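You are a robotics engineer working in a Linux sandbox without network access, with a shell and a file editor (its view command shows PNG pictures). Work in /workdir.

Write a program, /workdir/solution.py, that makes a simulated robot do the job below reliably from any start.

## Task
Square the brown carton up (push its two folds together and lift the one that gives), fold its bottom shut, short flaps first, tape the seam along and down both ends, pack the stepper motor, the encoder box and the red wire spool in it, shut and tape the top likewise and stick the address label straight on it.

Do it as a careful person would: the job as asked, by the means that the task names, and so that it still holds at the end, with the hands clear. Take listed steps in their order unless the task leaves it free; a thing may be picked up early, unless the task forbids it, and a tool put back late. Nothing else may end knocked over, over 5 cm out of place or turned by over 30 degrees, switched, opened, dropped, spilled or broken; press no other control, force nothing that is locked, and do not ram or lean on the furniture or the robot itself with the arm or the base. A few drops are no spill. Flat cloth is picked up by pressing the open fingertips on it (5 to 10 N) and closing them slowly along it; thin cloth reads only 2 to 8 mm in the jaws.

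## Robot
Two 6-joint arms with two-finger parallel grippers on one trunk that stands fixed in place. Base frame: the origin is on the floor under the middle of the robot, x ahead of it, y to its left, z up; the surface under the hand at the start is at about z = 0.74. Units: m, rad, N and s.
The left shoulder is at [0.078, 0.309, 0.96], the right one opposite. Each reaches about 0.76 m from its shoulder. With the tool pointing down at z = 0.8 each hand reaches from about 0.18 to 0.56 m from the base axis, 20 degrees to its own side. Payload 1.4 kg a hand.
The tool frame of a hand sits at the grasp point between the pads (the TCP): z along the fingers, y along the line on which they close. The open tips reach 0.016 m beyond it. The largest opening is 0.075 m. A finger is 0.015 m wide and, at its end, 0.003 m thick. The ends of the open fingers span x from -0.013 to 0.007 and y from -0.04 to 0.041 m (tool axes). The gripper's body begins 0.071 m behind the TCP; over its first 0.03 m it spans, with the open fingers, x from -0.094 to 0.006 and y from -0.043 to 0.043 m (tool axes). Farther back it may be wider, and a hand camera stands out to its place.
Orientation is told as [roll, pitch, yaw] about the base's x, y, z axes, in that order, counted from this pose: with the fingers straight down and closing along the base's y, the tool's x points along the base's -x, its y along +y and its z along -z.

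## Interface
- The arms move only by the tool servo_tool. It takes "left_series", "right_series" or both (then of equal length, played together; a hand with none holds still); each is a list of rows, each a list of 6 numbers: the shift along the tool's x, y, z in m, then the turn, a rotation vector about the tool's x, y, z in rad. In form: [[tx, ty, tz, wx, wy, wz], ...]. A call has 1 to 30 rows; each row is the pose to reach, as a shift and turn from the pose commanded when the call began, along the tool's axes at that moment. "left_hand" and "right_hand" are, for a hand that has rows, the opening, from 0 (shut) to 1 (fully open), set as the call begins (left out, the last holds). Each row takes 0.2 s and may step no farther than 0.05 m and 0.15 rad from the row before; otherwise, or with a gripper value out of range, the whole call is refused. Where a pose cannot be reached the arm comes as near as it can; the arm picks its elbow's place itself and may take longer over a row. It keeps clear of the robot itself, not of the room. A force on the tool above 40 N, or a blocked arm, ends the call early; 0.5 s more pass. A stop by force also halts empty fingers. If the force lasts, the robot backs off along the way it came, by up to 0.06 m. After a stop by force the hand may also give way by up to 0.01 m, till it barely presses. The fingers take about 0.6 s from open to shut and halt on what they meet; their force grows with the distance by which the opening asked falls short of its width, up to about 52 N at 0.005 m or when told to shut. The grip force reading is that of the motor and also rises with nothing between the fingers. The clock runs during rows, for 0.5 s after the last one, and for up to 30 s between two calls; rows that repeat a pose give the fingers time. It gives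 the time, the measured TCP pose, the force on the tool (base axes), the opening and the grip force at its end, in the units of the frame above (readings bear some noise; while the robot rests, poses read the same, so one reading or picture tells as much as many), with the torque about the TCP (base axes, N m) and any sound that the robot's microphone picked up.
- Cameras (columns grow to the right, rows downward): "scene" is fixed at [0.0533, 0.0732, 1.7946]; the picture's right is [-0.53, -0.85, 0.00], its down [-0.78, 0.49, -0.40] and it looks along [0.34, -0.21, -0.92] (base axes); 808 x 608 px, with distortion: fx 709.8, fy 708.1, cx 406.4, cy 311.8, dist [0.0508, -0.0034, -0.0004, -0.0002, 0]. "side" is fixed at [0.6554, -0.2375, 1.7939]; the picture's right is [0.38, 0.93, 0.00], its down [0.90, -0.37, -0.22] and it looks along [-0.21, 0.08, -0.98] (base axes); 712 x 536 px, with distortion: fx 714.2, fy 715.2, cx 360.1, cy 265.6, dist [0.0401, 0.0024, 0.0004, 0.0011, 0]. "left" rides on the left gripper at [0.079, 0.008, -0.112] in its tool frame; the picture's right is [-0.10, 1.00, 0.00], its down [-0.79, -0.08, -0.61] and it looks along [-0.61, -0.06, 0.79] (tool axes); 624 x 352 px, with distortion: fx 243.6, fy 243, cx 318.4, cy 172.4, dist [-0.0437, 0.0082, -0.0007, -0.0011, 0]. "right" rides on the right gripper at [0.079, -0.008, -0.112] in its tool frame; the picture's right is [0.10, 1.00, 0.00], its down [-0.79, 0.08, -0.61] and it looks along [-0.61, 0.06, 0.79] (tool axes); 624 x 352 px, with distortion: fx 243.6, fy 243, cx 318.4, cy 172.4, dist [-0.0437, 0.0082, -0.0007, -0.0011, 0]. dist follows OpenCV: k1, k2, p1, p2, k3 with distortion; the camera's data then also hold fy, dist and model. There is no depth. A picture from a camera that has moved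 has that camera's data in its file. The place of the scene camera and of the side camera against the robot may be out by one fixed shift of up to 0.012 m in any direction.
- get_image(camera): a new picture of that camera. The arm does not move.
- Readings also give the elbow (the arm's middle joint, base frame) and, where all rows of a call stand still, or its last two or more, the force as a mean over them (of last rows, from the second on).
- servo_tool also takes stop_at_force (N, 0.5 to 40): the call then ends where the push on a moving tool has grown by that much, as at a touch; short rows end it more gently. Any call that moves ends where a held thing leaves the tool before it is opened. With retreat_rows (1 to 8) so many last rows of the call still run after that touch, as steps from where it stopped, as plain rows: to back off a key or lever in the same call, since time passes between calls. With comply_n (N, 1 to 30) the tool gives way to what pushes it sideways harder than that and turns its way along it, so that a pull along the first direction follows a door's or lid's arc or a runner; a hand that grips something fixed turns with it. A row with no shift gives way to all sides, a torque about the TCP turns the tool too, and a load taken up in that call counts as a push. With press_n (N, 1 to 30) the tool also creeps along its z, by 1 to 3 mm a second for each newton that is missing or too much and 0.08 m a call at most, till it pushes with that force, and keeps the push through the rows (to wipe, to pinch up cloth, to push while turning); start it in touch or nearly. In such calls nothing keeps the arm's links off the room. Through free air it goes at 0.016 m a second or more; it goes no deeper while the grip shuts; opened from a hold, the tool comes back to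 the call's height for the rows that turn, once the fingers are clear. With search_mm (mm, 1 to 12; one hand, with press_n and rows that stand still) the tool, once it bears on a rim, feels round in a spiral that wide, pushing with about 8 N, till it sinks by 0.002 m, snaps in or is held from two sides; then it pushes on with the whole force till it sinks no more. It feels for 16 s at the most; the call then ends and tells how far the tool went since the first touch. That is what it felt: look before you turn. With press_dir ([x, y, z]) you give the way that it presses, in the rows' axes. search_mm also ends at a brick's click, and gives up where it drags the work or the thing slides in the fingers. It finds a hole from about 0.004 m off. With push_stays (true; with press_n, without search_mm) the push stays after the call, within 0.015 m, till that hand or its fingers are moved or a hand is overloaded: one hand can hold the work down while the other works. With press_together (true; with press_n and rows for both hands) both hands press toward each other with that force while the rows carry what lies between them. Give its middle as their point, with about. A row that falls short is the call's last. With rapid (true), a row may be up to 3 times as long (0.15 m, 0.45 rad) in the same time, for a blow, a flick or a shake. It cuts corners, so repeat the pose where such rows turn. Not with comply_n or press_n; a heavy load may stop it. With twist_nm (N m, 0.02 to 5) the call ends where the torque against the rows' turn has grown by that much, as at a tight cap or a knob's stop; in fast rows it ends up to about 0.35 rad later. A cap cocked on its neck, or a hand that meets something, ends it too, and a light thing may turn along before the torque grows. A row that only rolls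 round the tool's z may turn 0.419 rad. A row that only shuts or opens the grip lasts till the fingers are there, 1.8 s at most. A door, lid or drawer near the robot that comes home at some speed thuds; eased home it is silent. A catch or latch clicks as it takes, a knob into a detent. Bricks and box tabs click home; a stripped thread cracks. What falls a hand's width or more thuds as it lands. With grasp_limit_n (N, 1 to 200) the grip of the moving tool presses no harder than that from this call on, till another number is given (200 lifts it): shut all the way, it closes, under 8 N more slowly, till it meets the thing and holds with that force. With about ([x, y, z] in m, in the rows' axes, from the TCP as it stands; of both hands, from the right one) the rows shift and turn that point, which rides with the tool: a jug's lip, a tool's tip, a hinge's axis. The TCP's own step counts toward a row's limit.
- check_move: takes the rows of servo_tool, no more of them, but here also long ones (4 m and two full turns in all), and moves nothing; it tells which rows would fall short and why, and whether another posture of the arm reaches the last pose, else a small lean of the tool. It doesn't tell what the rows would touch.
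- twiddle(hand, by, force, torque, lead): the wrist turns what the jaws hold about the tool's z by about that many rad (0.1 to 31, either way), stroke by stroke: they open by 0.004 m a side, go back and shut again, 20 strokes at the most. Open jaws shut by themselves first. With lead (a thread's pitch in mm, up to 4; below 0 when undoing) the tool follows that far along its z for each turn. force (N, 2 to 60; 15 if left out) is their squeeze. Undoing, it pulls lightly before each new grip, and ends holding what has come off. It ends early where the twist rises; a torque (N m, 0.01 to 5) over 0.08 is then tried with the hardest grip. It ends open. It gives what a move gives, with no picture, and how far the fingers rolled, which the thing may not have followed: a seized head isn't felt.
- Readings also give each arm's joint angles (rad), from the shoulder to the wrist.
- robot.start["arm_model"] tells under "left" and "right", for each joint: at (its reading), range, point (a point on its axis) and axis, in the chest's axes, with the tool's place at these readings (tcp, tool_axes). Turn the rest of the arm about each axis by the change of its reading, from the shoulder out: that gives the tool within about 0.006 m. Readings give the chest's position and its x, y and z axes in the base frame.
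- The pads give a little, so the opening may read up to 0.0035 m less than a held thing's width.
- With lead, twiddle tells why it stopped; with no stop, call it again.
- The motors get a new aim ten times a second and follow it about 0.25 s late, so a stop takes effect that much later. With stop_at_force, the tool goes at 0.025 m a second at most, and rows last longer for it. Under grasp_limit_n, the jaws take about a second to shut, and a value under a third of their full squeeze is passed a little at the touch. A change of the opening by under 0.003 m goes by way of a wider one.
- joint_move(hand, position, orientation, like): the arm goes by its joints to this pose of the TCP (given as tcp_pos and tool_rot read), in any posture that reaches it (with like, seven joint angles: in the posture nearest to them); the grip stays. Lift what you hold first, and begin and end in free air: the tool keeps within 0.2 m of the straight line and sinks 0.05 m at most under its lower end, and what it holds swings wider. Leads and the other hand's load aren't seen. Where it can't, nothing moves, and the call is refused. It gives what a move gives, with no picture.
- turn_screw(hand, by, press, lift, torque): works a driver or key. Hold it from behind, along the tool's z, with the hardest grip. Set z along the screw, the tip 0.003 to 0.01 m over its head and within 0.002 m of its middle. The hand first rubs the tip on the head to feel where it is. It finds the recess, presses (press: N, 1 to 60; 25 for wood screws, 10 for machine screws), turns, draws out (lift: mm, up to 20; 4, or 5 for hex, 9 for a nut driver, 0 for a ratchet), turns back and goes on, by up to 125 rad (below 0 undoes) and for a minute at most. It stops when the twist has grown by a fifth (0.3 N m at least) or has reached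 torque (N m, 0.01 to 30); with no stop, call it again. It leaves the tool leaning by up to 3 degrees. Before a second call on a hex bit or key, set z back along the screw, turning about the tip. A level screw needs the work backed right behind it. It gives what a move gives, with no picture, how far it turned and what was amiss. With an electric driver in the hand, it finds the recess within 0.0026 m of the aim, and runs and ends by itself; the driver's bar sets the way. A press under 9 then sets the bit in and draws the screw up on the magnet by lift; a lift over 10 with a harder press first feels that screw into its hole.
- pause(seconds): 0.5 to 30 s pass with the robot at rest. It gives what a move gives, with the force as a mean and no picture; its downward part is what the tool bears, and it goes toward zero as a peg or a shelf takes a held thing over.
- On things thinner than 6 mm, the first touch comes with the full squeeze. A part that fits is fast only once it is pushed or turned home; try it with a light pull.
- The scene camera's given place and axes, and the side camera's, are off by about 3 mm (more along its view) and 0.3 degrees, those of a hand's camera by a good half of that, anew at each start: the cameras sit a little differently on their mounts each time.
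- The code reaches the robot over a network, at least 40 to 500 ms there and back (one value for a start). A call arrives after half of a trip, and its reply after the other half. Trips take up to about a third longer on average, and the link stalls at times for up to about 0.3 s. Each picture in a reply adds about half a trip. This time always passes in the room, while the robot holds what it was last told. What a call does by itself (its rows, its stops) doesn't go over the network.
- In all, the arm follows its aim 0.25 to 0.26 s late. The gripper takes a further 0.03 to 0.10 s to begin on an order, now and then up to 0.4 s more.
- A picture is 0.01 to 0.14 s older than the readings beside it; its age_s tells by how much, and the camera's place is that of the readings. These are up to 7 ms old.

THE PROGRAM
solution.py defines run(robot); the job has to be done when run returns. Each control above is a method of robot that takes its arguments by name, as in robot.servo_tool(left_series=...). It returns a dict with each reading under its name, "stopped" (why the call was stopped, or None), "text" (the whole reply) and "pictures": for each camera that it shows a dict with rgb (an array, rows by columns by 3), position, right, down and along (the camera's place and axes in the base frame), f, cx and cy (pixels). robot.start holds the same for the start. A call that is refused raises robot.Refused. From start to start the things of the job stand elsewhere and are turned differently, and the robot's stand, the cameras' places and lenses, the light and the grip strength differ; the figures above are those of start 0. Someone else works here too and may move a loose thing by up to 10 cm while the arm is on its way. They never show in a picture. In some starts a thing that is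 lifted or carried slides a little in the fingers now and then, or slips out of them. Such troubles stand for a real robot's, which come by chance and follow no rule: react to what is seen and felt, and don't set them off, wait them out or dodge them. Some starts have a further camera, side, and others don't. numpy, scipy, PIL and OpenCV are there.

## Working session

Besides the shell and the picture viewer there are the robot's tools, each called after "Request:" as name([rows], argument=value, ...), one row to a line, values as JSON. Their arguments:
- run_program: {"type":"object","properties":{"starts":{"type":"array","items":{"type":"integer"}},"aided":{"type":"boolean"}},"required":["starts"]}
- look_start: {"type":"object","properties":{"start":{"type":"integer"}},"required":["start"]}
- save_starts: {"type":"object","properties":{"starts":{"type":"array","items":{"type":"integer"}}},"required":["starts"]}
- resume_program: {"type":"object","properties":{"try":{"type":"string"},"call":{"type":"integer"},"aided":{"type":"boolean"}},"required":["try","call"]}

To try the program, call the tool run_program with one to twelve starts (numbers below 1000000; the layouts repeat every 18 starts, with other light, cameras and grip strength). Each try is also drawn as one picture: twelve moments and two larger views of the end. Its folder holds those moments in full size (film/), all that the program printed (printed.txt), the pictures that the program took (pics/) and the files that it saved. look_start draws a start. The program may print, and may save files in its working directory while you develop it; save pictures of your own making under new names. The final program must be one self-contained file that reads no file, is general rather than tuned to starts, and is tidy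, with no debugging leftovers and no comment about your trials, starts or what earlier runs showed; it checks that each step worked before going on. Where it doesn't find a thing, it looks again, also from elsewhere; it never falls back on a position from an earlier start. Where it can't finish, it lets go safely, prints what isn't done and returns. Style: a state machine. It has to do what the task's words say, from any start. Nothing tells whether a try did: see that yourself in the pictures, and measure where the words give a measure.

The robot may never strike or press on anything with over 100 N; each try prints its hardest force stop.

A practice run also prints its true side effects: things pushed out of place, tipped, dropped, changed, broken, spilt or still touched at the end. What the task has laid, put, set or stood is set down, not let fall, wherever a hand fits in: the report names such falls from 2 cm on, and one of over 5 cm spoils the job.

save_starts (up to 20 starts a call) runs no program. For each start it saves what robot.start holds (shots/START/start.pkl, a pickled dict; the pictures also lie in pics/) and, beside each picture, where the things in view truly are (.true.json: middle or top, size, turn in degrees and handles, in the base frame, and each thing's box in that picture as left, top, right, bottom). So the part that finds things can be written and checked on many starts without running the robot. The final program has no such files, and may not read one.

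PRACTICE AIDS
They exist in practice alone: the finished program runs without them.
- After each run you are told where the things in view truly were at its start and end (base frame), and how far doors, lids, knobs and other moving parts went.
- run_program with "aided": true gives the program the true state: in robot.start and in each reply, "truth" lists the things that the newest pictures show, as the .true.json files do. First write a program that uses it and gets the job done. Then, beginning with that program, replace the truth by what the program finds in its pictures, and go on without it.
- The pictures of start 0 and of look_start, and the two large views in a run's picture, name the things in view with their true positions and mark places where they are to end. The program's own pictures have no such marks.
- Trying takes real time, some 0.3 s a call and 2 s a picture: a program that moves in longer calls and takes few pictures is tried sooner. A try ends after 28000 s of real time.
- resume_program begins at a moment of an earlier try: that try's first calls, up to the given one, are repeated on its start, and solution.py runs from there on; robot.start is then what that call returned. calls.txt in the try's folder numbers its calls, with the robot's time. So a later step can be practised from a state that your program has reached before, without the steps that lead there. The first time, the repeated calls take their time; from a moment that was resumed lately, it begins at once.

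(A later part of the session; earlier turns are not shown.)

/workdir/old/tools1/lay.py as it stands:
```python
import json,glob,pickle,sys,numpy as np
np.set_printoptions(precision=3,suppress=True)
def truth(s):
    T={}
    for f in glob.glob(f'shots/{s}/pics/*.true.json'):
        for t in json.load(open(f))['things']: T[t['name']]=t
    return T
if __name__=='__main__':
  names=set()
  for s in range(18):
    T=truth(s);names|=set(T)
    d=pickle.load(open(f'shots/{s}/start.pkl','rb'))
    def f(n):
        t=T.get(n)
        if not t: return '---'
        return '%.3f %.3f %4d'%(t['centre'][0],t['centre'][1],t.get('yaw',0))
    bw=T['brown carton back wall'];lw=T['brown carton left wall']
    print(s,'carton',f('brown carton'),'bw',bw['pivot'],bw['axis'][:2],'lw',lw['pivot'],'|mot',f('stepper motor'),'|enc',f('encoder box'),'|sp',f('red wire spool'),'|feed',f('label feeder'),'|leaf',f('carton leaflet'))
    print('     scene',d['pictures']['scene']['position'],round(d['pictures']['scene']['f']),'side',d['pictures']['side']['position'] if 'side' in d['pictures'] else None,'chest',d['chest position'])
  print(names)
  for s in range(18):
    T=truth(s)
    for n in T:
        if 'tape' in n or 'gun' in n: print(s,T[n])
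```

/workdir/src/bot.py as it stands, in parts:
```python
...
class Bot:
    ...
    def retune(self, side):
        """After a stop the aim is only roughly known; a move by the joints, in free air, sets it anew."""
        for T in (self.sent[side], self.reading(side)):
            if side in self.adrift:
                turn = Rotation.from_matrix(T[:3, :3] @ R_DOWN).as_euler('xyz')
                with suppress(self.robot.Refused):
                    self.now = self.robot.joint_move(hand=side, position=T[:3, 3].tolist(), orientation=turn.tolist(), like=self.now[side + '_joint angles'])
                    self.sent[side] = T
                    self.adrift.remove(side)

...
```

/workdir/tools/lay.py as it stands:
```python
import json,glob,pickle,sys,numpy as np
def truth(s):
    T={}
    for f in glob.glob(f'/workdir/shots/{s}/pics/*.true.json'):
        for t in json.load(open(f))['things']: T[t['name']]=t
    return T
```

```bash
cd /workdir; sed -n 262,316p src/job.py; echo ......; sed -n 905,1090p src/job.py; sed -n 1205,1226p src/job.py
```

```text
    R = Ry(rad(-17)) @ grasp[..., :3, :3]
    return np.array([label_spot(carton, side) @ frame([x, 0, z], R) for x, z in ((.03, .07), (.035, .035), (.046, .014), (.086, .014), (.11, .075))])


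MOST_VISITS = {'make_room': 12, 'align': 40, 'raise_fold': 16, 'square_up': 10, 'fold_long': 12, 'pack': 24, 'turn': 18}
AGAIN_FROM = {'raise_fold': 'align', 'fold_far': 'fold_long', 'tape': 'turn', 'return_gun': 'check_seam', 'stick_label': 'press_label'}


class Job(Bench):
    """The state machine: each state is a method that does one step, checks it and names the next state."""

    def __init__(self, robot):
        super().__init__(robot)
        self.visits = Counter()
        self.gun_home, self.gun_lost, self.laid_whole = None, False, False
        self.packed, self.doubts, self.label_side, self.empty_pinch = {}, [], 1, None

    def work(self, state='survey'):
        while state:
            state = self.step(state)

    def step(self, state):
        """Runs one state and names the next; after trouble, that is the state from which to try again."""
        self.visits[state] += 1
        if self.visits[state] > MOST_VISITS.get(state, 8):
            self.give_up(state)
            return None
        try:
            return getattr(self, state)()
        except Trouble as why:
            print('%s: %s' % (state, why))
            self.recover()
            return AGAIN_FROM.get(state, state)

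    def recover(self):
        """Draws the hands back, sets down what they still hold, and notes where a lost thing must have fallen."""
        bot, self.examined = self.bot, None
        for _ in range(3):
            try:
                lost = {side: held for side, held in bot.holding.items() if held.name in WIDTH and bot.opening(side) < 0.6 * WIDTH[held.name]}
                for side, (name, grasp) in lost.items():
                    self.places[name] = place_of(bot.pose(side) @ inv(grasp))
                    self.gun_lost |= name == GUN
                    del bot.holding[side]
                bot.move({s: [T, self.raised(s, shifted(T, -0.02 * T[:3, 2]), 0.05)] for s in SIDES for T in [bot.pose(s)]}, 0.12)
                self.park(*(side for side in SIDES if side not in bot.holding))
                for side, (name, _) in list(bot.holding.items()):
                    if name == GUN:
                        self.lay_gun()
                    elif name in ITEMS:
                        self.put(side, on_table(*self.places[name]))
                self.park(*SIDES)
                return
            except Trouble as why:
                print('drawing back: %s' % why)
......
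        bot.move({'right': way[:2:-1] + [shifted(way[3], 0, 0, 0.04)]}, 0.12)
        self.note('free')
        self.carton = self.carton.changed(folds=np.radians(AJAR))
        return 'turn'

    def turn(self):
        """Turns the carton so that the tape gun can be led along its seam."""
        self.examine(self.flaps_may_be(90, AJAR, NEAR_IN, SHORT_IN))
        if not self.carton.folded():
            return 'fold_long'
        return 'turn' if self.bring(86 + 100 * self.work_spot()[0]) else 'take_gun'

    def at_gun(self, poses):
        """The number of the first of these poses that the right hand can come down to."""
        marks = np.min([self.limb('right', OPEN).rate(shifted(np.array(poses), 0, 0, z), TRUNK)[1] for z in (0, 0.06)], 0)
        self.note('gun ()', marks.max(), np.argmax(np.minimum(marks, 0.3) - 0.004 * np.arange(len(marks))))
        return np.argmax(np.minimum(marks, 0.3) - 0.004 * np.arange(len(marks)))

    def sight_gun(self):
        """Where someone else has moved the tape gun, that is its place from now on."""
        before = self.places[GUN]
        if self.sight(GUN, ['right'], (0.27, 0.3)) > 0.04 and not self.gun_lost:
            self.gun_home = self.gun_home + self.places[GUN] - before
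        self.gun_lost = False

    def take_gun(self):
        """The hand comes at the handle as nearly square as it can reach; the gun turns to suit it as the jaws shut."""
        self.sight_gun()
        T = on_table(*self.places[GUN]) @ GUN_GRASP
        poses = [frame(T[:3, 3], Rz(rad(turn)) @ T[:3, :3]) for turn in sorted(range(-24, 27, 2), key=abs)]
        self.take('right', GUN, poses[self.at_gun(poses)], GUN_GRASP)
        return 'tape'

    def tape(self):
        """Rolls tape up the right end, along the seam and down the left end, and cuts it; the left hand holds the carton."""
        bot, grasp, self.laid_whole = self.bot, self.bot.holding['right'].grasp, False
        end, low = LONG + RIDE, -0.048
        # What the touches show of the roller's reading, and what the aim has to add for the friction in the arm.
        zero, trim = np.zeros(3), np.zeros(3)

        def aim(x, z, lean, fx=0, fz=0):
            T = gun_at(S, V(x, 0, z) + zero + trim, lean) @ grasp
            return bot.arm['right'].loaded(T, np.array([GUN_WEIGHT * EZ, S[:3, :3] @ V(fx, 0, fz)]), apply(inv(grasp), [GUN_CENTRE, ROLLER]))

        def roll(free, *points, speed=0.05, rest=0):
            """Through these points; along the free axes the roller is then steered back to its way."""
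            bot.move({'right': [aim(*point) for point in points]}, speed, rest=rest)
            place = apply(inv(S) @ bot.pose('right') @ inv(grasp), ROLLER) - zero
            trim[:] = np.clip(trim + 0.5 * (V(points[-1][0], 0, points[-1][1]) - place), -0.025, 0.025) * [axis in free for axis in 'xyz']
            self.roller_note(S, place, points[-1])
            return place
        self.examine([self.carton], ['left'])
        S = self.carton.rim()
        self.travel('right', aim(-end - 0.05, low + 0.01, 86), speed=0.16)
        roll('yz', (-end - 0.03, low, 86), speed=0.08)
        self.travel('left', self.on_lid(.01, 0, .08, turn=0), OPEN)
        bot.move({'left': [self.on_lid(.01, 0, .035, turn=0), self.on_lid(.01, 0, .012, 8, turn=0)]}, 0.1)
        bot.move({'left': self.on_lid(.01, 0, .008, 14, turn=0)}, 0.1, grips={'left': 0.045}, rest=1)
        self.note('held')
        if abs(apply(inv(S), tip_of(bot.pose('left')))[2]) > 0.02:
            raise Trouble('the flaps do not lie flat')
        bot.listen()
        zero[0] = roll('yz', (-end + 0.005, low, 86), (-end + 0.005, low, 86, 5), rest=2)[0] + end
        roll('yz', (-end, -0.03, 86, 5))
        first = bot.listen().replace('snap', '')
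        roll('yz', (-end, -0.012, 86, 5))
        # Pressed against the edge, the roller would leap far over it and break the tape; so it steps over it.
        roll('xy', (-end, -0.003, 86, 5), (-end, 0, 86), (-end, RIDE + 0.012, 86))
        first += bot.listen()
        roll('xy', (-0.103, RIDE + 0.012, 85))
        roll('xy', (-0.103, RIDE, 84), (-0.103, RIDE, 84, 0, -7), rest=1)
        zero[2] = roll('xy', (-0.07, RIDE, 80, 0, -10))[2] - RIDE
        hold = self.beside_seam(S, grasp)
        bot.move({'left': [self.on_lid(.01, 0, .01, turn=0), self.on_lid(.05, -.02, .03, turn=0)]}, 0.15)
        bot.swing({'left': [bot.arm['left'].solve(shifted(hold, 0, 0, 0.02))[0]]}, grips={'left': 0.0})
        bot.move({'left': [hold, bot.arm['left'].loaded(hold, -16 * EZ)]}, 0.1)
        self.note('beside')
        for x, lean in ((-0.02, 75), (0.02, 66), (0.06, 55), (0.09, 46)):
            roll('xy', (x, RIDE, lean, 0, -9))
        roll('xy', (0.1, RIDE, 42, 0, -4))
        for step in range(8):
            z = roll('xy', (0.108 + 0.004 * step, RIDE - 0.002 * step, 36, 0, -2.5), speed=0.04)[2]
            if z < 0:
                break
        trim[0] = 0
        along = bot.listen()
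        for z in (min(z, -0.012), -0.03):
            roll('yz', (end, z, 28, -6), speed=0.04)
        last = bot.listen()
        for z in (-0.04, low):
            roll('yz', (end, z, 28, -6), speed=0.04)
        last += bot.listen().replace('snap', '')
        for lean in (42, 52, 62, 72, 82):
            roll('yz', (end, low + 0.003, lean, -3), speed=0.08)
            if 'snap' in bot.listen():
                break
        # The tape rips as it comes off the roll, every few centimetres, and snaps where it parts.
        self.laid_whole = 'rip' in first and along.count('rip') > 4 and 'rip' in last and 'snap' not in first + along + last
        self.note('taped', [(part.count('rip'), part.count('snap')) for part in (first, along, last)], lean)
        roll('', (0.17, -0.045, 50), (0.17, 0.08, 60), (-0.1, 0.08, 80), (-0.2, 0.06, 80), speed=0.15)
        bot.move({'left': [hold, shifted(hold, 0, 0, 0.04)]})
        return 'return_gun'

    def beside_seam(self, S, grasp):
        """A pose of the left fingertips on the far flap that leaves the gun and its arm their way."""
        way = [gun_at(S, V(x, 0, z), lean) @ grasp for x, z, lean in (
            (-.06, RIDE, 80), (.02, RIDE, 66), (.1, RIDE, 44), (.125, 0, 40), (.125, -.055, 40), (.135, -.05, 70))]
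        postures = self.bot.arm['right'].solve(np.array(way))[0]
        boxes = [self.limb('right').body(q) for q in postures] + self.obstacles(None, [CARTON]) + self.carton.changed(folds=math.pi / 2).boxes()
        Rs = orientations(range(-150, -40, 10), range(40, 76, 7), range(-120, 121, 15))
        limb, poses = self.limb('left', 0), np.concatenate([tip_at(apply(S, [x, -.059, .0045]), Rs) for x in (.06, .085)])
        q, mark = limb.rate(poses, boxes)
        # The robot keeps its arms well apart by itself, and would cut the stroke short for that.
        apart = limb.clearance(q, [Limb(self.bot.arm['right']).body(posture) for posture in postures]).min(1)
        best = np.argmax(np.minimum(mark, 0.6) + 20 * np.minimum(apart, 0.095) - 0.02 * ((q - self.bot.angles('left')) ** 2).sum(1))
        self.note('beside', describe(poses[best]), mark[best], apart[best], self.bot.arm['right'].solve(np.array(way))[1].min())
        return poses[best]

    def return_gun(self):
        self.lay_gun()
        return 'check_seam'

    def check_seam(self):
        self.examine([self.carton.changed(folds=np.radians(folds)) for folds in (90, AJAR, (90, 90, 90, 52))])
        if not (self.laid_whole and self.seam_taped()):
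            if self.visits['tape'] < 5 or min(self.carton.numbers[5::2]) < rad(78):
                return 'turn'
            print('Not done: the tape may still have a gap.')
        self.carton = self.carton.changed(folds=math.pi / 2)
        self.visits.clear()
        if self.carton.sealed:
            return 'take_label'
        self.carton = Carton(UPENDED, True, np.r_[self.carton.numbers[:3], np.zeros(5)])
        return 'stand_up'

    def lay_gun(self):
        goals = [on_table(*self.gun_home + [-0.012, 0, rad(turn)]) for turn in sorted(range(-18, 19, 2), key=abs)]
        self.put('right', goals[self.at_gun([goal @ self.bot.holding['right'].grasp for goal in goals])])

    def flare(self):
        """Bends the short flaps outward, so that a hand has room to reach in."""
        bot = self.bot
        self.examine()
        if self.bring(90):
            return 'flare'
        folds = 40, 10, -20, -45, -70, -90
        ways = {s: self.on_short_flap(s, -1, folds, (32, 32, 32, 32, 28, 24)) for s in SIDES}
        self.both_to({s: shifted(ways[s][0], 0, 0, 0.05) for s in SIDES}, dict.fromkeys(SIDES, 0.0))
        forces = (0, 0), (0, 0), (1.5, 0), (2, 2), (1, 4), (0, 4.5)
        bot.move({s: [bot.arm[s].loaded(T, out * OUT[s] * self.carton.pose()[:3, 0] - down * EZ) for T, (out, down) in zip(ways[s], forces)]
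                  for s in SIDES}, 0.1, rest=2)
        self.note('flared')
        bot.move({s: ways[s][-2:1:-1] + [shifted(ways[s][1], 0, 0, 0.045)] for s in SIDES}, 0.13)
        self.carton = self.carton.changed(folds=np.radians(FLARED))
        self.examine(folds=0.25)
        return 'pack' if max(self.carton.numbers[4::2]) < rad(-22) else 'flare'

    def pack(self):
        """Puts the next item in; one that lies badly for that is first set nearer."""
        waiting = [name for name in ITEMS if name not in self.packed]
        if not waiting:
            return 'fold_short'
        self.examine()
        name, floor = waiting[0], self.carton.floor()
        if not self.sight_item(name):
            inside = self.fallen_in()
            if inside is None:
                raise Trouble('the %s is not to be seen' % name)
            self.packed[name] = inside
            del self.places[name]
        elif self.spare_room(name) < 0:
            self.clear_away(name)
        elif self.bring(90):
            pass
        elif self.shift(name, self.slots(name, self.carton), 0.7 - 0.35 * self.visits[name]):
            self.packed[name] = inv(floor) @ on_table(*self.places.pop(name), floor[2, 3] - TABLE)
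        else:
            self.visits[name] += 1
            self.clear_away(name)
        return 'pack'

    def label_grasp(self, carton):
        """The grasp with which the left hand has most room, both at the feeder and on this carton, and its mark."""
        L, boxes = on_table(*self.places[LABEL]), self.obstacles(None, [LABEL, CARTON]) + carton.boxes()
        taking = [self.limb('left', 0.03).rate(shifted(L @ LABEL_GRASPS, back * L[:3, 0]), boxes, False)[1] for back in (0, 0.04)]
        laying = [self.limb('left', 0).rate(label_way(carton, side, LABEL_GRASPS), boxes)[1].reshape(-1, len(LABEL_GRASPS)).min(0) for side in (-1, 1)]
        askew = wrap(rad(cv2.minAreaRect(cv2.findNonZero(paper))[2]), math.pi / 2)
        self.note('paper', int(paper.sum()), deg(askew))
        if abs(askew) > rad(10):
            print('Not done: the label sticks %.0f degrees askew.' % abs(deg(askew)))
        return 'tidy'

    def tidy(self):
        """Turns the tape gun back to how it lay, and takes the hands away."""
        self.sight_gun()
        off = self.places[GUN] - self.gun_home
        if norm(off[:2]) > 0.034 or abs(wrap(off[2])) > rad(24):
            self.shift(GUN, Goals(on_table(*self.gun_home)[None], V(1), self.obstacles(None, [GUN])))
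            return 'tidy'
        self.park(*SIDES)

    def best(self, side, tip, Rs, opening=0.0):
        """Of the poses with these tool axes and the fingertips there, the first that suits the arm well."""
        poses = tip_at(tip, np.array(Rs))
        marks = self.limb(side, opening).rate(poses, self.obstacles(None, [FLAT, CARTON]))[1]
        best = np.argmax(np.minimum(marks, 0.6) - 0.02 * np.arange(len(marks)))
        self.note('best', describe(poses[best]), marks[best])
        return poses[best]
```

```bash
cd /workdir; ls runs/055_start227; cut -c1-160 runs/055_start227/printed.txt | head -40; wc -l runs/055_start227/calls.txt; head -c 600 runs/055_start227/calls.txt; echo; cut -c1-160 runs/055_start232/printed.txt | head -20
```

```text
calls.txt
film.png
printed.txt
solution.py
make_room: the red wire spool was not gripped
make_room: a move ended early: stopped in row 5 (left hand): the held thing left the tool; the commanded pose is now the measured one
make_room: the red wire spool is no longer where it was seen
pack: a move ended early: out of reach
drawing back: a move ended early: out of reach
drawing back: a move ended early: out of reach
pack: the red wire spool is no longer where it was seen
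pack: a move ended early: out of reach
pack: a move ended early: out of reach
pack: the red wire spool is no longer where it was seen
pack: a move ended early: out of reach
pack: the red wire spool is no longer where it was seen
pack: a move ended early: out of reach
pack: a move ended early: out of reach
pack: a move ended early: out of reach
pack: the red wire spool is no longer where it was seen
pack: a move ended early: out of reach
pack: the red wire spool is no longer where it was seen
pack: a move ended early: out of reach
pack: the red wire spool is no longer where it was seen
pack: a move ended early: out of reach
pack: the red wire spool is no longer where it was seen
pack: a move ended early: out of reach
pack: the red wire spool is no longer where it was seen
pack: a move ended early: out of reach
pack: the red wire spool is no longer where it was seen
pack: a move ended early: out of reach
Not done: the step "pack", and all that follows it.
722 runs/055_start227/calls.txt
1 1.8 s servo_tool
2 6.3 s servo_tool
3 6.3 s get_image
4 8.3 s servo_tool
5 8.4 s get_image
6 11.7 s servo_tool
7 11.8 s get_image
8 17.3 s servo_tool
9 17.4 s get_image
10 22.0 s servo_tool
11 22.1 s get_image
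12 22.3 s get_image
13 26.3 s servo_tool
14 26.4 s get_image
15 31.0 s servo_tool
16 31.1 s get_image
17 35.2 s servo_tool
18 35.3 s get_image
19 37.4 s servo_tool
20 37.5 s get_image
21 49.7 s servo_tool
22 49.8 s get_image
23 52.2 s servo_tool
24 52.3 s get_image
25 60.4 s servo_tool
26 60.4 s get_image
27 62.3 s servo_tool
28 63.5 s servo_tool
29 64.3 s servo_tool
30 65.3 s servo_to
return_gun: a move ended early: stopped in row 30 (right hand): the held thing left the tool; the commanded pose is now the measured one
pack: the stepper motor is no longer where it was seen
take_gun: a pose is out of reach
take_gun: a pose is out of reach
take_gun: a pose is out of reach
take_gun: a pose is out of reach
take_gun: a pose is out of reach
take_gun: a pose is out of reach
take_gun: a pose is out of reach
take_gun: a pose is out of reach
Not done: the step "take gun", and all that follows it.
```

```bash
cd /workdir; cat tools/base.py; cat src/dev.py; cat exp/a2.py exp/a3.py; nproc; free -g | head -2
```

```text
import os,sys,glob,pickle,json,time
for f in ('kin','bot','plan','see','find','carton','job'): exec(open('/workdir/src/%s.py'%f).read())
np.set_printoptions(precision=3,suppress=True,linewidth=220)
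class Fake:
    Refused=KeyError
    def __init__(s,start): s.start=start
def shot(s): return pickle.load(open(f'/workdir/shots/{s}/start.pkl','rb'))
def describe(T):
    z = T[:3, 2]; y = heading(z); t = math.acos(-z[2]); r = rotvec(tilted(y, t).T @ T[:3, :3])[2]
    return '(%d %d %d)' % (deg(y), deg(t), deg(r))
def draw(view,parts,col=(0,255,0),im=None,gain=None):
    if im is None:
        im=view.rgb[:,:,::-1].astype(np.float32); im=np.clip(im*(gain or 130/im.mean()),0,255); im[view.hidden>0]=im[view.hidden>0]*.7+[60,0,0]; im=im.astype(np.uint8).copy()
    if len(parts):
        for p in view.outline(parts,3): cv2.circle(im,(int(round(p[3])),int(round(p[4]))),0,col,-1)
    return im
def sheet(ims,cols,scale=1,name='/workdir/v/a.png'):
    h=max(i.shape[0] for i in ims); w=max(i.shape[1] for i in ims)
    ims=[cv2.copyMakeBorder(i,0,h-i.shape[0],0,w-i.shape[1],0) for i in ims]; ims+=[ims[0]*0]*(-len(ims)%cols)
    cv2.imwrite(name,cv2.resize(np.vstack([np.hstack(ims[i:i+cols]) for i in range(0,len(ims),cols)]),None,fx=scale,fy=scale,interpolation=cv2.INTER_AREA if scale<1 else cv2.INTER_CUBIC))
def label(im,t): return cv2.putText(im,str(t),(3,16),0,.6,(0,255,255),2)
exec(open('/workdir/src/dev.py').read())
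class Replay:
    """Rebuilds the views of a try: r=Replay(30,9); r.views(tag)"""
    Refused=KeyError
    def __init__(s,n,start=None):
        s.dir=glob.glob('/workdir/runs/%03d_start%s'%(n,'*' if start is None else start))[0]; s.d=pickle.load(open(s.dir+'/state.pkl','rb'))
        s.no=int(s.dir.split('start')[-1]); s.files=sorted(f for f in glob.glob(s.dir+'/pics/*.png') if '/000_' not in f)
        s.start=dict(s.d['start']); s.start['pictures']=s.d.get('pictures') or {f.split('_')[-1][:-4]:s.load(f) for f in glob.glob(s.dir+'/pics/000_*.png')}
        s.bot=Bot(s); s.eyes=Eyes(s.bot); s.truth=s.d['log'][max(s.d['log'])]['truth']
    def load(s,f):
        c=json.load(open(f[:-4]+'.json')); c['rgb']=cv2.imread(f)[:,:,::-1].copy(); return c
    def get_image(s,camera): return dict(pictures={camera:s.load(s.file)})
    def view(s,k):
        n,cam,tag=s.d['pics'][k]; s.file=s.files[k]; assert cam in s.file.split('/')[-1]
        s.bot.now=s.d['log'][n]['now']; v=s.eyes.shoot(cam); v.n=n; v.tag=tag; v.truth=s.d['log'][n]['truth']; return v
    def views(s,*tags): return [s.view(k) for k,p in enumerate(s.d['pics']) if not tags or p[2] in tags]
def restore(r,n):
    """a Dev job in the state of the last mark before call n of replay r"""
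    j=Dev(r); s=[s for s in r.d['saves'] if s[0]<=n][-1]
    d,(j.bot.flaws,hold),j.bot.sent,j.bot.now,j.eyes.errors,j.eyes.doubt,j.eyes.cast=pickle.loads(s[2])
    j.__dict__.update({k:unplain(v) for k,v in d.items()}); j.bot.holding={k:Held(*v) for k,v in hold.items()}; r.bot,r.eyes=j.bot,j.eyes; r.n=n; r.fresh={}
    return j
def slope_of(view,p):
    ray=V(*p[:2],TABLE+.02)-view.pose[:3,3]; return deg(math.acos(-ray[2]/norm(ray)))


import os, sys, time, pickle, glob, traceback
np.set_printoptions(precision=3, suppress=True, linewidth=220)
FROM = None
try: START = int(os.getcwd().split('start')[-1])
except ValueError: START = -1
say = print
if START >= 0:
    LOG = open('log.txt', 'w', buffering=1)
    def print(*a, **k): say(*a, file=LOG, **k)
class Rec:
    def __init__(self, robot):
        self.r = robot; self.start = robot.start; self.Refused = robot.Refused; self.n = 0; self.truth = {}; self.pics = []; self.saves = []; self.log = {}; self.bot = None
        self.take(robot.start)
    def take(self, r):
        self.fresh = {x['name'].replace('brown carton ', ''): x for x in r.get('truth') or []}
        self.truth.update(self.fresh)
    def __getattr__(self, k):
        f = getattr(self.r, k)
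        def g(**kw):
            r = f(**kw); self.n += 1; self.take(r)
            self.log[self.n] = dict(now={a: v for a, v in (self.bot.now if k == 'get_image' else r).items() if a not in ('pictures', 'truth')}, truth=dict(self.truth), fresh=list(self.fresh), flaws={s: o.copy() for s, o in self.bot.flaws.items()})
            if k == 'get_image': self.pics.append((self.n, kw['camera'], getattr(self.bot, 'tag', '')))
            if r.get('stopped'): print('#%d STOPPED %s' % (self.n, r['stopped'][8:62]))
            for line in r.get('text', '').split('\n'):
                if 'out of reach' in line or 'would meet' in line or ('heard' in line and 'rip' not in line): print('#%d NOTE %s' % (self.n, line[:160]))
            return r
        return g
    def save(self):
        pickle.dump(dict(log=self.log, start=self.start0, pictures=self.pictures, pics=self.pics, saves=self.saves), open('state.pkl', 'wb'))
LAST = ['']
def cs(b):
    s = cs0(b); same = s == LAST[0]; LAST[0] = s
    return '=' if same else s
def cs0(b):
    T = b.robot.fresh; s = ''
    c = T.get('brown carton')
    if c: s += 'C%s y%d t%d ' % (ints(1e3 * V(*c['centre'])), c['yaw'], c['tilt'])
    for n in sorted(T):
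        if 'now' in T[n] and (n == 'right wall' or 'wall' not in n) and (abs(T[n]['now']) > 2 or 'wall' in n): s += ''.join(w[0] for w in n.split())[:2] + ':%d ' % T[n]['now']
    return s
def ints(v): return ','.join('%d' % round(x) for x in v)
def show(b, tag='', sides=SIDES, truth=True):
    s = '#%d %s' % (b.robot.n, tag)
    for side in sides:
        if abs(b.pose(side)[1, 3]) < .48 or b.pose(side)[2, 3] < .96: s += ' |%s %s lag %s F %s' % (side[0], ints(1e3 * tip_of(b.pose(side))), ints(b.lag(side) * 1e3), ints(b.now[side + '_force']))
    print(s + (' |' + cs(b) if truth else ''))
def describe(T):
    z = T[:3, 2]; y = heading(z); t = math.acos(-z[2]); r = rotvec(tilted(y, t).T @ T[:3, :3])[2]
    return '(%d %d %d)' % (deg(y), deg(t), deg(r))
def true_flat(T):
    bw, lw = T['back wall'], T['left wall']; u = unit((np.array(bw['pivot']) - lw['pivot']) * [1, 1, 0]); C = np.array(bw['pivot']) - .19 * u
    return V(C[0], C[1], heading(-u))
def true_box(T):
    """carton frame: x right wall -> left wall, y front -> back, z bottom -> top"""
    f = np.array(T['brown carton']['centre']); B = np.array(T['right wall']['pivot']); z = -unit(T['right wall']['axis'])
    k = np.array(T['back wall']['centre'])
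    x = unit(np.array(T['left wall']['pivot']) - T['back wall']['pivot']); x = unit(x - z * (z @ x))
    return frame((f + k) / 2, np.column_stack([x, np.cross(z, x), z]))
def layout(n):
    import json
    T = {}
    for f in glob.glob('/workdir/shots/*/pics/*.true.json'):
        if int(f.split('/')[3]) % 18 == n % 18: T.update({t['name']: t for t in json.load(open(f))['things']})
    return T
X0 = [.22, .17, .22, .22, .32, .32, .27, .27, .37, .22, .27, .17, .27, .32, .22, .32, .27, .22]
GY = [-.561, -.511, -.561, -.511, -.511, -.561, -.561, -.611, -.511, -.511, -.511, -.561, -.661, -.611, -.611, -.611, -.561, -.661]
def true_pose(t): return on_table(*t['centre'][:2], rad(t['yaw']))
def plain(v): return ('NT', type(v).__name__, *v) if hasattr(v, '_fields') else [plain(x) for x in v] if isinstance(v, list) else v
def unplain(v): return globals()[v[1]](*v[2:]) if isinstance(v, tuple) and v[:1] == ('NT',) else [unplain(x) for x in v] if isinstance(v, list) else v
def harness(robot, cls, main):
    rec = Rec(robot); t0 = time.time(); now = robot.start
    if FROM:
        old = pickle.load(open(glob.glob('/workdir/runs/%03d_start%d/state.pkl' % (FROM[0], START))[0], 'rb'))
        rec.start = dict(old['start'], pictures=old['pictures']); rec.n = FROM[1]; rec.saves = [s for s in old['saves'] if s[0] <= FROM[1]]
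        rec.truth = dict(old['log'][FROM[1]]['truth']); rec.take(now)
    rec.start0 = {k: v for k, v in rec.start.items() if k != 'pictures'}; rec.pictures = rec.start['pictures']
    job = cls(rec); rec.bot = b = job.bot
    def mark(tag):
        rec.saves.append((rec.n, tag, pickle.dumps(({k: plain(v) for k, v in job.__dict__.items() if k not in ('bot', 'eyes', 'mark', 'views')}, (b.flaws, {k: tuple(v) for k, v in b.holding.items()}), b.sent, b.now if 'pictures' not in b.now else {k: v for k, v in b.now.items() if k != 'pictures'}, job.eyes.errors, job.eyes.doubt, job.eyes.cast))))
        print('== #%d t=%.0f %s' % (rec.n, b.now['t'], tag)); rec.save()
    job.mark = mark
    if FROM:
        s = [s for s in rec.saves if s[0] == FROM[1]][0]; d, (b.flaws, b.holding), b.sent, b.now, job.eyes.errors, job.eyes.doubt, job.eyes.cast = pickle.loads(s[2]); job.__dict__.update({k: unplain(v) for k, v in d.items()}); rec.saves = [x for x in rec.saves if x[0] < FROM[1]]; b.holding = {k: Held(*v) for k, v in b.holding.items()}
    try: main(job)
    except Exception: print(''.join(l for l in traceback.format_exc().splitlines(True)[-9:] if '^^' not in l and '~~' not in l)); say('FAILED')
    finally: mark('end'); print('real %.0f s, sim %.0f' % (time.time() - t0, b.now['t']))
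def true_places(b):
    T = dict(layout(START)); T.update(b.robot.truth); x0, gy = X0[START % 18], GY[START % 18]; pl = lambda n, d=0: V(*T[n]['centre'][:2], rad(T[n]['yaw'] + d))
    o = {GUN: pl('red tape gun') if 'red tape gun' in T else V(x0 + .224, gy, rad(10)), LABEL: pl('address label', -90), **{n: pl(n) for n in ITEMS}}
    try:
        o[FLAT] = true_flat(T); B = true_box(T); x = B[:3, 0] * np.sign(B[1, 0]); o[CARTON] = V(B[0, 3], B[1, 3], heading(x))
    except Exception: pass
    return o
PER = {FLAT: 180, ENCODER: 180, MOTOR: 90, SPOOL: 1, CARTON: 180}
def perr(n, p, t): return '%d,%d,%d' % (*((p[:2] - t[:2]) * 1e3).round(), round(deg(wrap(p[2] - t[2], rad(PER.get(n, 360))))))
class Dev(Job):
    P = {}; TROUBLES = 7; troubles = 0
    def recover(self): self.troubles += 1; self.note('RECOVER'); Job.recover(self)
    def note(self, *a): show(self.bot, ' '.join('%.3f' % x if isinstance(x, float) else ints(1e3 * x) if isinstance(x, np.ndarray) else str(x) for x in a))
    def trace(self, name, fit):
        t = true_places(self.bot).get(name)
        print('#%d fit %s share %.2f err %s %s%s' % (self.bot.robot.n, name, fit.share, perr(name, fit.numbers, t) if t is not None else '-', np.degrees(fit.numbers[3:]).round().astype(int) if len(fit.numbers) > 3 else '', cs(self.bot) if name == CARTON else ''))
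    def roller_note(self, S, place, point):
        b = self.bot; g = b.robot.fresh.get('red tape gun'); G = b.pose('right') @ inv(b.holding['right'].grasp)
        print('#%d roll aim %s lean %d at %s F %s%s %s|%s' % (b.robot.n, ints(1e3 * V(*point[:2])), point[2], ints(1e3 * place), ints(S[:3, :3].T @ b.now['right_force']),
              ' err %s' % ints(1e3 * S[:3, :3].T @ (g['centre'] - apply(G, [0, 0, .029]))) if g else '', ' '.join(w for w in ('rip', 'snap') if any(w in l for l in b.now['text'].split('\n') if l.startswith('heard'))), cs(b)))
    def label_note(self):
        t = self.bot.robot.fresh.get('address label'); self.note('label', {k: v for k, v in t.items() if k not in ('box', 'name', 'size')} if t else '')
    def drive(self, state, until=None, most=60):
        state = state or self.state
        for _ in range(most):
            self.state = state; self.mark(state)
            if state == until or state is None: return
            self.bot.tag = state; state = self.step(state)
            if self.troubles > self.TROUBLES: print('TOO MUCH TROUBLE'); return
            if self.state == 'survey' and self.places:
                T = true_places(self.bot); print(' '.join('%s:%s' % (n[:3], perr(n, p, T[n])) for n, p in self.places.items() if n in T))
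def run(robot): harness(robot, Dev, main)
def main(j):
    j.drive('survey', None, 90)
FAULTS = {126: dict(pin=1), 127: {MOTOR: (0, -.125), 'slot': -.02, 'pin': 1}, 128: {ENCODER: (.175, 0)}, 129: {MOTOR: (.02, -.088)}, 130: {SPOOL: (.05, .12)},
          132: {ENCODER: (.02, 0)}, 134: {'yaw': 22, SPOOL: (.17, .03)}, 135: dict(gun=.55), 137: {ENCODER: (.03, .09)}, 139: dict(yaw=-22, gun=.9)}.get(START, {})
class Faulty(Dev):
    TROUBLES = 8
    def drop(self, side):
        self.bot.grip({side: OPEN}, 4, grasp_limit_n=200); self.bot.grip({side: 0}, 5); print('FAULT dropped'); raise Trouble('dropped on purpose')
    def put(self, side, goal, height=0.06, middle=None):
        name, grasp = self.bot.holding[side]
        if middle is not None and name in FAULTS:
            T = self.raised(side, goal @ grasp, height, middle); p = apply(self.carton.rim(), [*FAULTS.pop(name), 0])
            self.travel(side, frame([*p[:2], T[2, 3]], T[:3, :3]), speed=.16); self.drop(side)
        if middle is not None and name == SPOOL and 'slot' in FAULTS:
            print('FAULT slot'); goal = shifted(goal, FAULTS.pop('slot') * self.carton.rim()[:3, 0])
        return Dev.put(self, side, goal, height, middle)
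    def find_from_above(self, side, name, T):
        Dev.find_from_above(self, side, name, T)
        if name == MOTOR and 'yaw' in FAULTS and self.carton: print('FAULT yaw'); self.places[name] = self.places[name] + [0, 0, rad(FAULTS.pop('yaw'))]
    def pin_label(self, tips, x):
        if FAULTS.pop('pin', 0): print('FAULT pin'); return 0
        return Dev.pin_label(self, tips, x)
    def tape(self):
        if 'gun' in FAULTS and self.carton.sealed:
            f = FAULTS.pop('gun'); self.examine([self.carton], ['left']); play = self.bot.play
            self.bot.play = lambda paths, *a, **k: play({s: p[:int(f * len(p))] for s, p in paths.items()}, *a, **k)
            try: self.travel('right', gun_at(self.carton.rim(), V(-LONG - RIDE - .05, 0, -.038), 86) @ self.bot.holding['right'].grasp, speed=.16)
            finally: self.bot.play = play
            self.drop('right')
        return Dev.tape(self)
def run(robot): harness(robot, Faulty, main)
def main(j):
    j.drive('survey', None, 110)
2
               total        used        free      shared  buff/cache   available
Mem:               3           0           2           0           0           3
```

View /workdir/runs/055_start227/film.png

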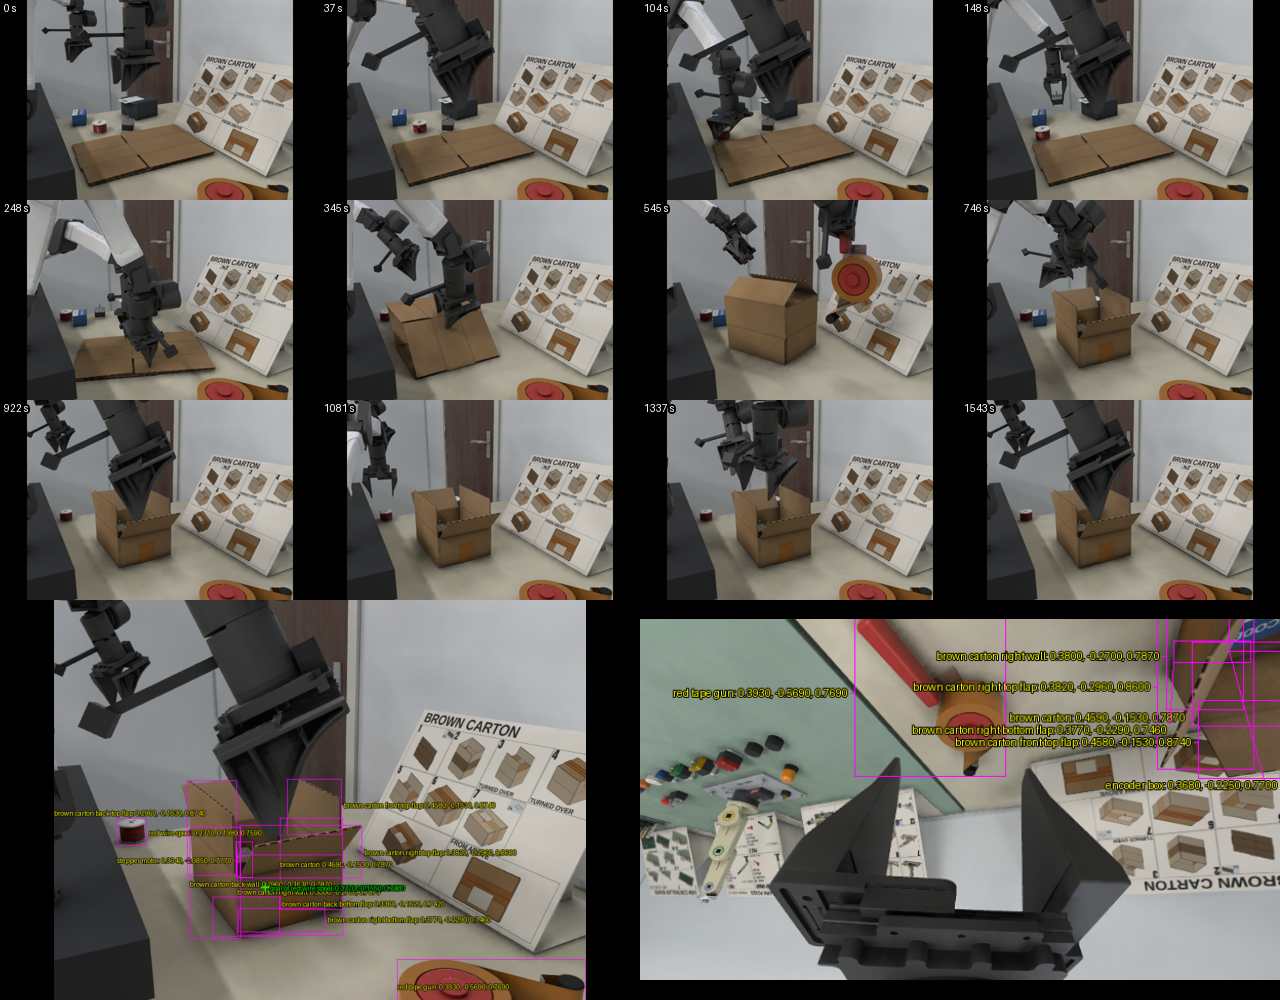

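```bash
cd /workdir; cat tools/sim.py; cat tools/simx.py | head -60; awk '{print $1,$2,$4}' runs/055_start227/calls.txt | sed -n 380,470p | sed 's/servo_tool/S/;s/get_image/I/;s/joint_move/J/' | tr '\n' '|'
```

```text
# kinematic stand-in for the robot: checks that a script runs
_s=open('/workdir/solution.py').read()
for _m in ('a finger has missed','the near flap has not','the fingertips have','the carton has slipped','the near flap is not', 'the flaps do not','the %s was not gr','the %s could not be set'): _s=_s.replace("raise Trouble('"+_m,"str('"+_m)
exec(compile(_s,'/workdir/solution.py','exec'))
import json
sys.path.insert(0,'/workdir/tools')
from lay import truth as _truth
class Sim:
    W=0
    class Refused(Exception): pass
    def __init__(s,n):
        s.start=pickle.load(open(f'/workdir/shots/{n}/start.pkl','rb')); s.start['truth']=list(_truth(n).values()); s.now=dict(s.start); s.arm={k:Arm(s.start,k) for k in SIDES}
        s.T={k:frame(s.start[k+'_tcp_pos'],Rotation.from_euler('xyz',s.start[k+'_tool_rot']).as_matrix()@R_DOWN) for k in SIDES}
        s.K={k:inv(s.T[k])@View(k,s.start['pictures'][k]).told for k in SIDES}
    def servo_tool(s,**a):
        s.now=dict(s.now); s.now['stopped']=None; s.now['text']=''
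        for k in SIDES:
            if k+'_series' not in a: continue
            P=[s.T[k]]+[s.T[k]@frame(r[:3],rot(r[3:])) for r in a[k+'_series']]
            for A,B in zip(P,P[1:]):
                d,w=gap(A,B)
                if d>.05 or w>.15: raise s.Refused('step %.3f %.3f'%(d,w))
            s.T[k]=P[-1]; q=s.arm[k].solve(P[-1])[0]; j=np.zeros(7); j[Arm.JOINTS]=q*s.arm[k].sign+[0,0,0,0,math.pi/2,0]
            s.now.update({k+'_tcp_pos':P[-1][:3,3],k+'_tool_rot':Rotation.from_matrix(P[-1][:3,:3]@R_DOWN).as_euler('xyz'),k+'_joint angles':j}); n=len(P)-1
            if k+'_hand' in a: s.now[k+'_finger_gap']=max(a[k+'_hand']*.075, Sim.W*('grasp_limit_n' in a))
        s.now['t']+=.2*n+.8; return s.now
    def get_image(s,camera):
        p=dict(s.start['pictures'][camera])
        if camera in SIDES: K=s.T[camera]@s.K[camera]; p.update(position=K[:3,3],right=K[:3,0],down=K[:3,1],along=K[:3,2])
        return dict(text='',stopped=None,pictures={camera:p})

SIM=True
_w=Arm.within
def _within(s,q):
    r=_w(s,q); f=sys._getframe(1)
    if f.f_code.co_name=='play' and abs(r-q).max()>.03:
        g=f.f_back.f_back; print('CLAMP %s:%d %.2f;'%(g.f_code.co_name,g.f_lineno,abs(r-q).max()),end=' ')
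    return r
Arm.within=_within
def stock(eyes,views):
    T=layout(START); P={k:v for k,v in true_places(eyes.bot).items() if k!=CARTON}; x0,gy=X0[START%18],GY[START%18]
    P[LEAFLET]=V(x0+.41,gy+.3,0)
    if 'carton leaflet' in T: t=T['carton leaflet']; y=rad(t['yaw']+90); P[LEAFLET]=V(*(t['centre'][:2]-.0965*level(y)[:2]),y)
    return P,x0,gy+.79
take_stock=stock
Dev.locate=lambda s,n,v:0.0
Dev.track=lambda s,*a,**k:True
Dev.shoot=lambda s,c:None
Dev.note=lambda s,*a:print(' ',*['%.2f'%x if isinstance(x,float) else x for x in a if not isinstance(x,np.ndarray)],end=';') if any(isinstance(x,str) and '(' in x for x in a) else None
if os.path.exists('/workdir/tools/simx.py'): exec(open('/workdir/tools/simx.py').read())
if __name__=='__main__':
    for n in sys.argv[1:]:
        os.chdir('/tmp'); print('--- start',n); START=int(n); run(Sim(int(n)))
PERT=V(*map(float,os.environ.get('PERT','0,0,0').split(',')))*[.001,.001,rad(1)]
def _ex(s,guesses=None,sides=SIDES,**k):
    if guesses: s.carton=guesses[0] if s.state=='fold_short' or len(guesses)<4 and guesses is not s.doubts and not(len(guesses)==3 and s.state=='fold_long') else s.carton
    if getattr(s,'carried',0): s.carton=s.carton.changed(place=s.carton.numbers[:3]+PERT); s.carried=0
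    for side in sides: s.look(side, s.carton.pose()[:3,3], (.36,.4), 45, -OUT[side]*rad(60))
Dev.examine=_ex
_carry=Dev.carry
def _c(s,*a): s.carried=1; return _carry(s,*a)
Dev.carry=_c
Dev.roller_note=lambda s,*a:None
Dev.label_note=lambda s,*a:None
_take=Dev.take
def _t(s,side,name,*a): Sim.W=WIDTH[name]; return _take(s,side,name,*a)
Dev.take=_t
Dev.stance_seen=lambda s:s.carton.stance
Dev.seam_taped=lambda s:True
Dev.check_label=lambda s:'tidy'
Bot.listen=lambda s:'rip'*5
without=lambda v,p:v
Eyes.fit=lambda s,v,m,*a:Fit(m[0].guess,1,0,0,0,0)
Dev.accept=lambda s,n,f:0.0
find_items=lambda e,v,areas:{n:Fit(0,0,0,0,0,0) for n in areas}
search=lambda *a:(V(0,0,0),0)
_pin=iter([40,52,40]*9)
Dev.pinch=lambda s:next(_pin)
if os.environ.get('TB'):
    _T=Trouble.__init__
    def _ti(s,*a): _T(s,*a); print('[TB',' '.join('%s:%d'%(f.name,f.lineno) for f in traceback.extract_stack()[-7:-1]),']')
    Trouble.__init__=_ti
    _sh=Dev.shift
    def _s2(s,name,goals,least=-1.):
        e={side:s.endings(side,name,goals) for side in SIDES}
        print('[shift',name[:5],s.places[name],'least %.2f'%least,{k:(round(s.choose_grasp(k,name,s.places[name],e[k],s.obstacles(None,[name])).mark,2),round(e[k][1].max(),2)) for k in SIDES},']'); return _sh(s,name,goals,least)
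    Dev.shift=_s2
380 805.8 S|381 806.6 S|382 807.4 S|383 808.2 S|384 809.3 S|385 810.7 S|386 811.5 J|387 812.7 S|388 813.6 J|389 819.2 S|390 822.9 S|391 823.0 I|392 825.7 S|393 825.8 I|394 828.7 S|395 828.8 I|396 831.2 S|397 831.3 I|398 838.4 S|399 842.4 S|400 842.5 I|401 844.0 S|402 845.0 S|403 850.1 S|404 853.8 S|405 853.8 I|406 856.6 S|407 856.7 I|408 859.3 S|409 859.4 I|410 862.5 S|411 862.6 I|412 870.2 S|413 874.2 S|414 874.3 I|415 876.4 S|416 877.6 S|417 879.2 S|418 880.3 S|419 881.1 J|420 886.7 S|421 890.4 S|422 890.5 I|423 893.3 S|424 893.4 I|425 896.0 S|426 896.1 I|427 899.0 S|428 899.1 I|429 906.4 S|430 910.4 S|431 910.5 I|432 912.4 S|433 913.6 S|434 915.0 S|435 916.0 S|436 916.8 J|437 922.3 S|438 926.0 S|439 926.0 I|440 928.8 S|441 928.9 I|442 931.5 S|443 931.6 I|444 934.4 S|445 934.5 I|446 941.6 S|447 945.8 S|448 945.8 I|449 947.4 S|450 948.4 S|451 953.4 S|452 957.0 S|453 957.1 I|454 960.0 S|455 960.0 I|456 962.6 S|457 962.8 I|458 965.6 S|459 965.6 I|460 972.8 S|461 977.1 S|462 977.2 I|463 979.3 S|464 980.5 S|465 982.0 S|466 983.1 S|467 983.9 J|468 989.5 S|469 993.1 S|470 993.2 I|
```

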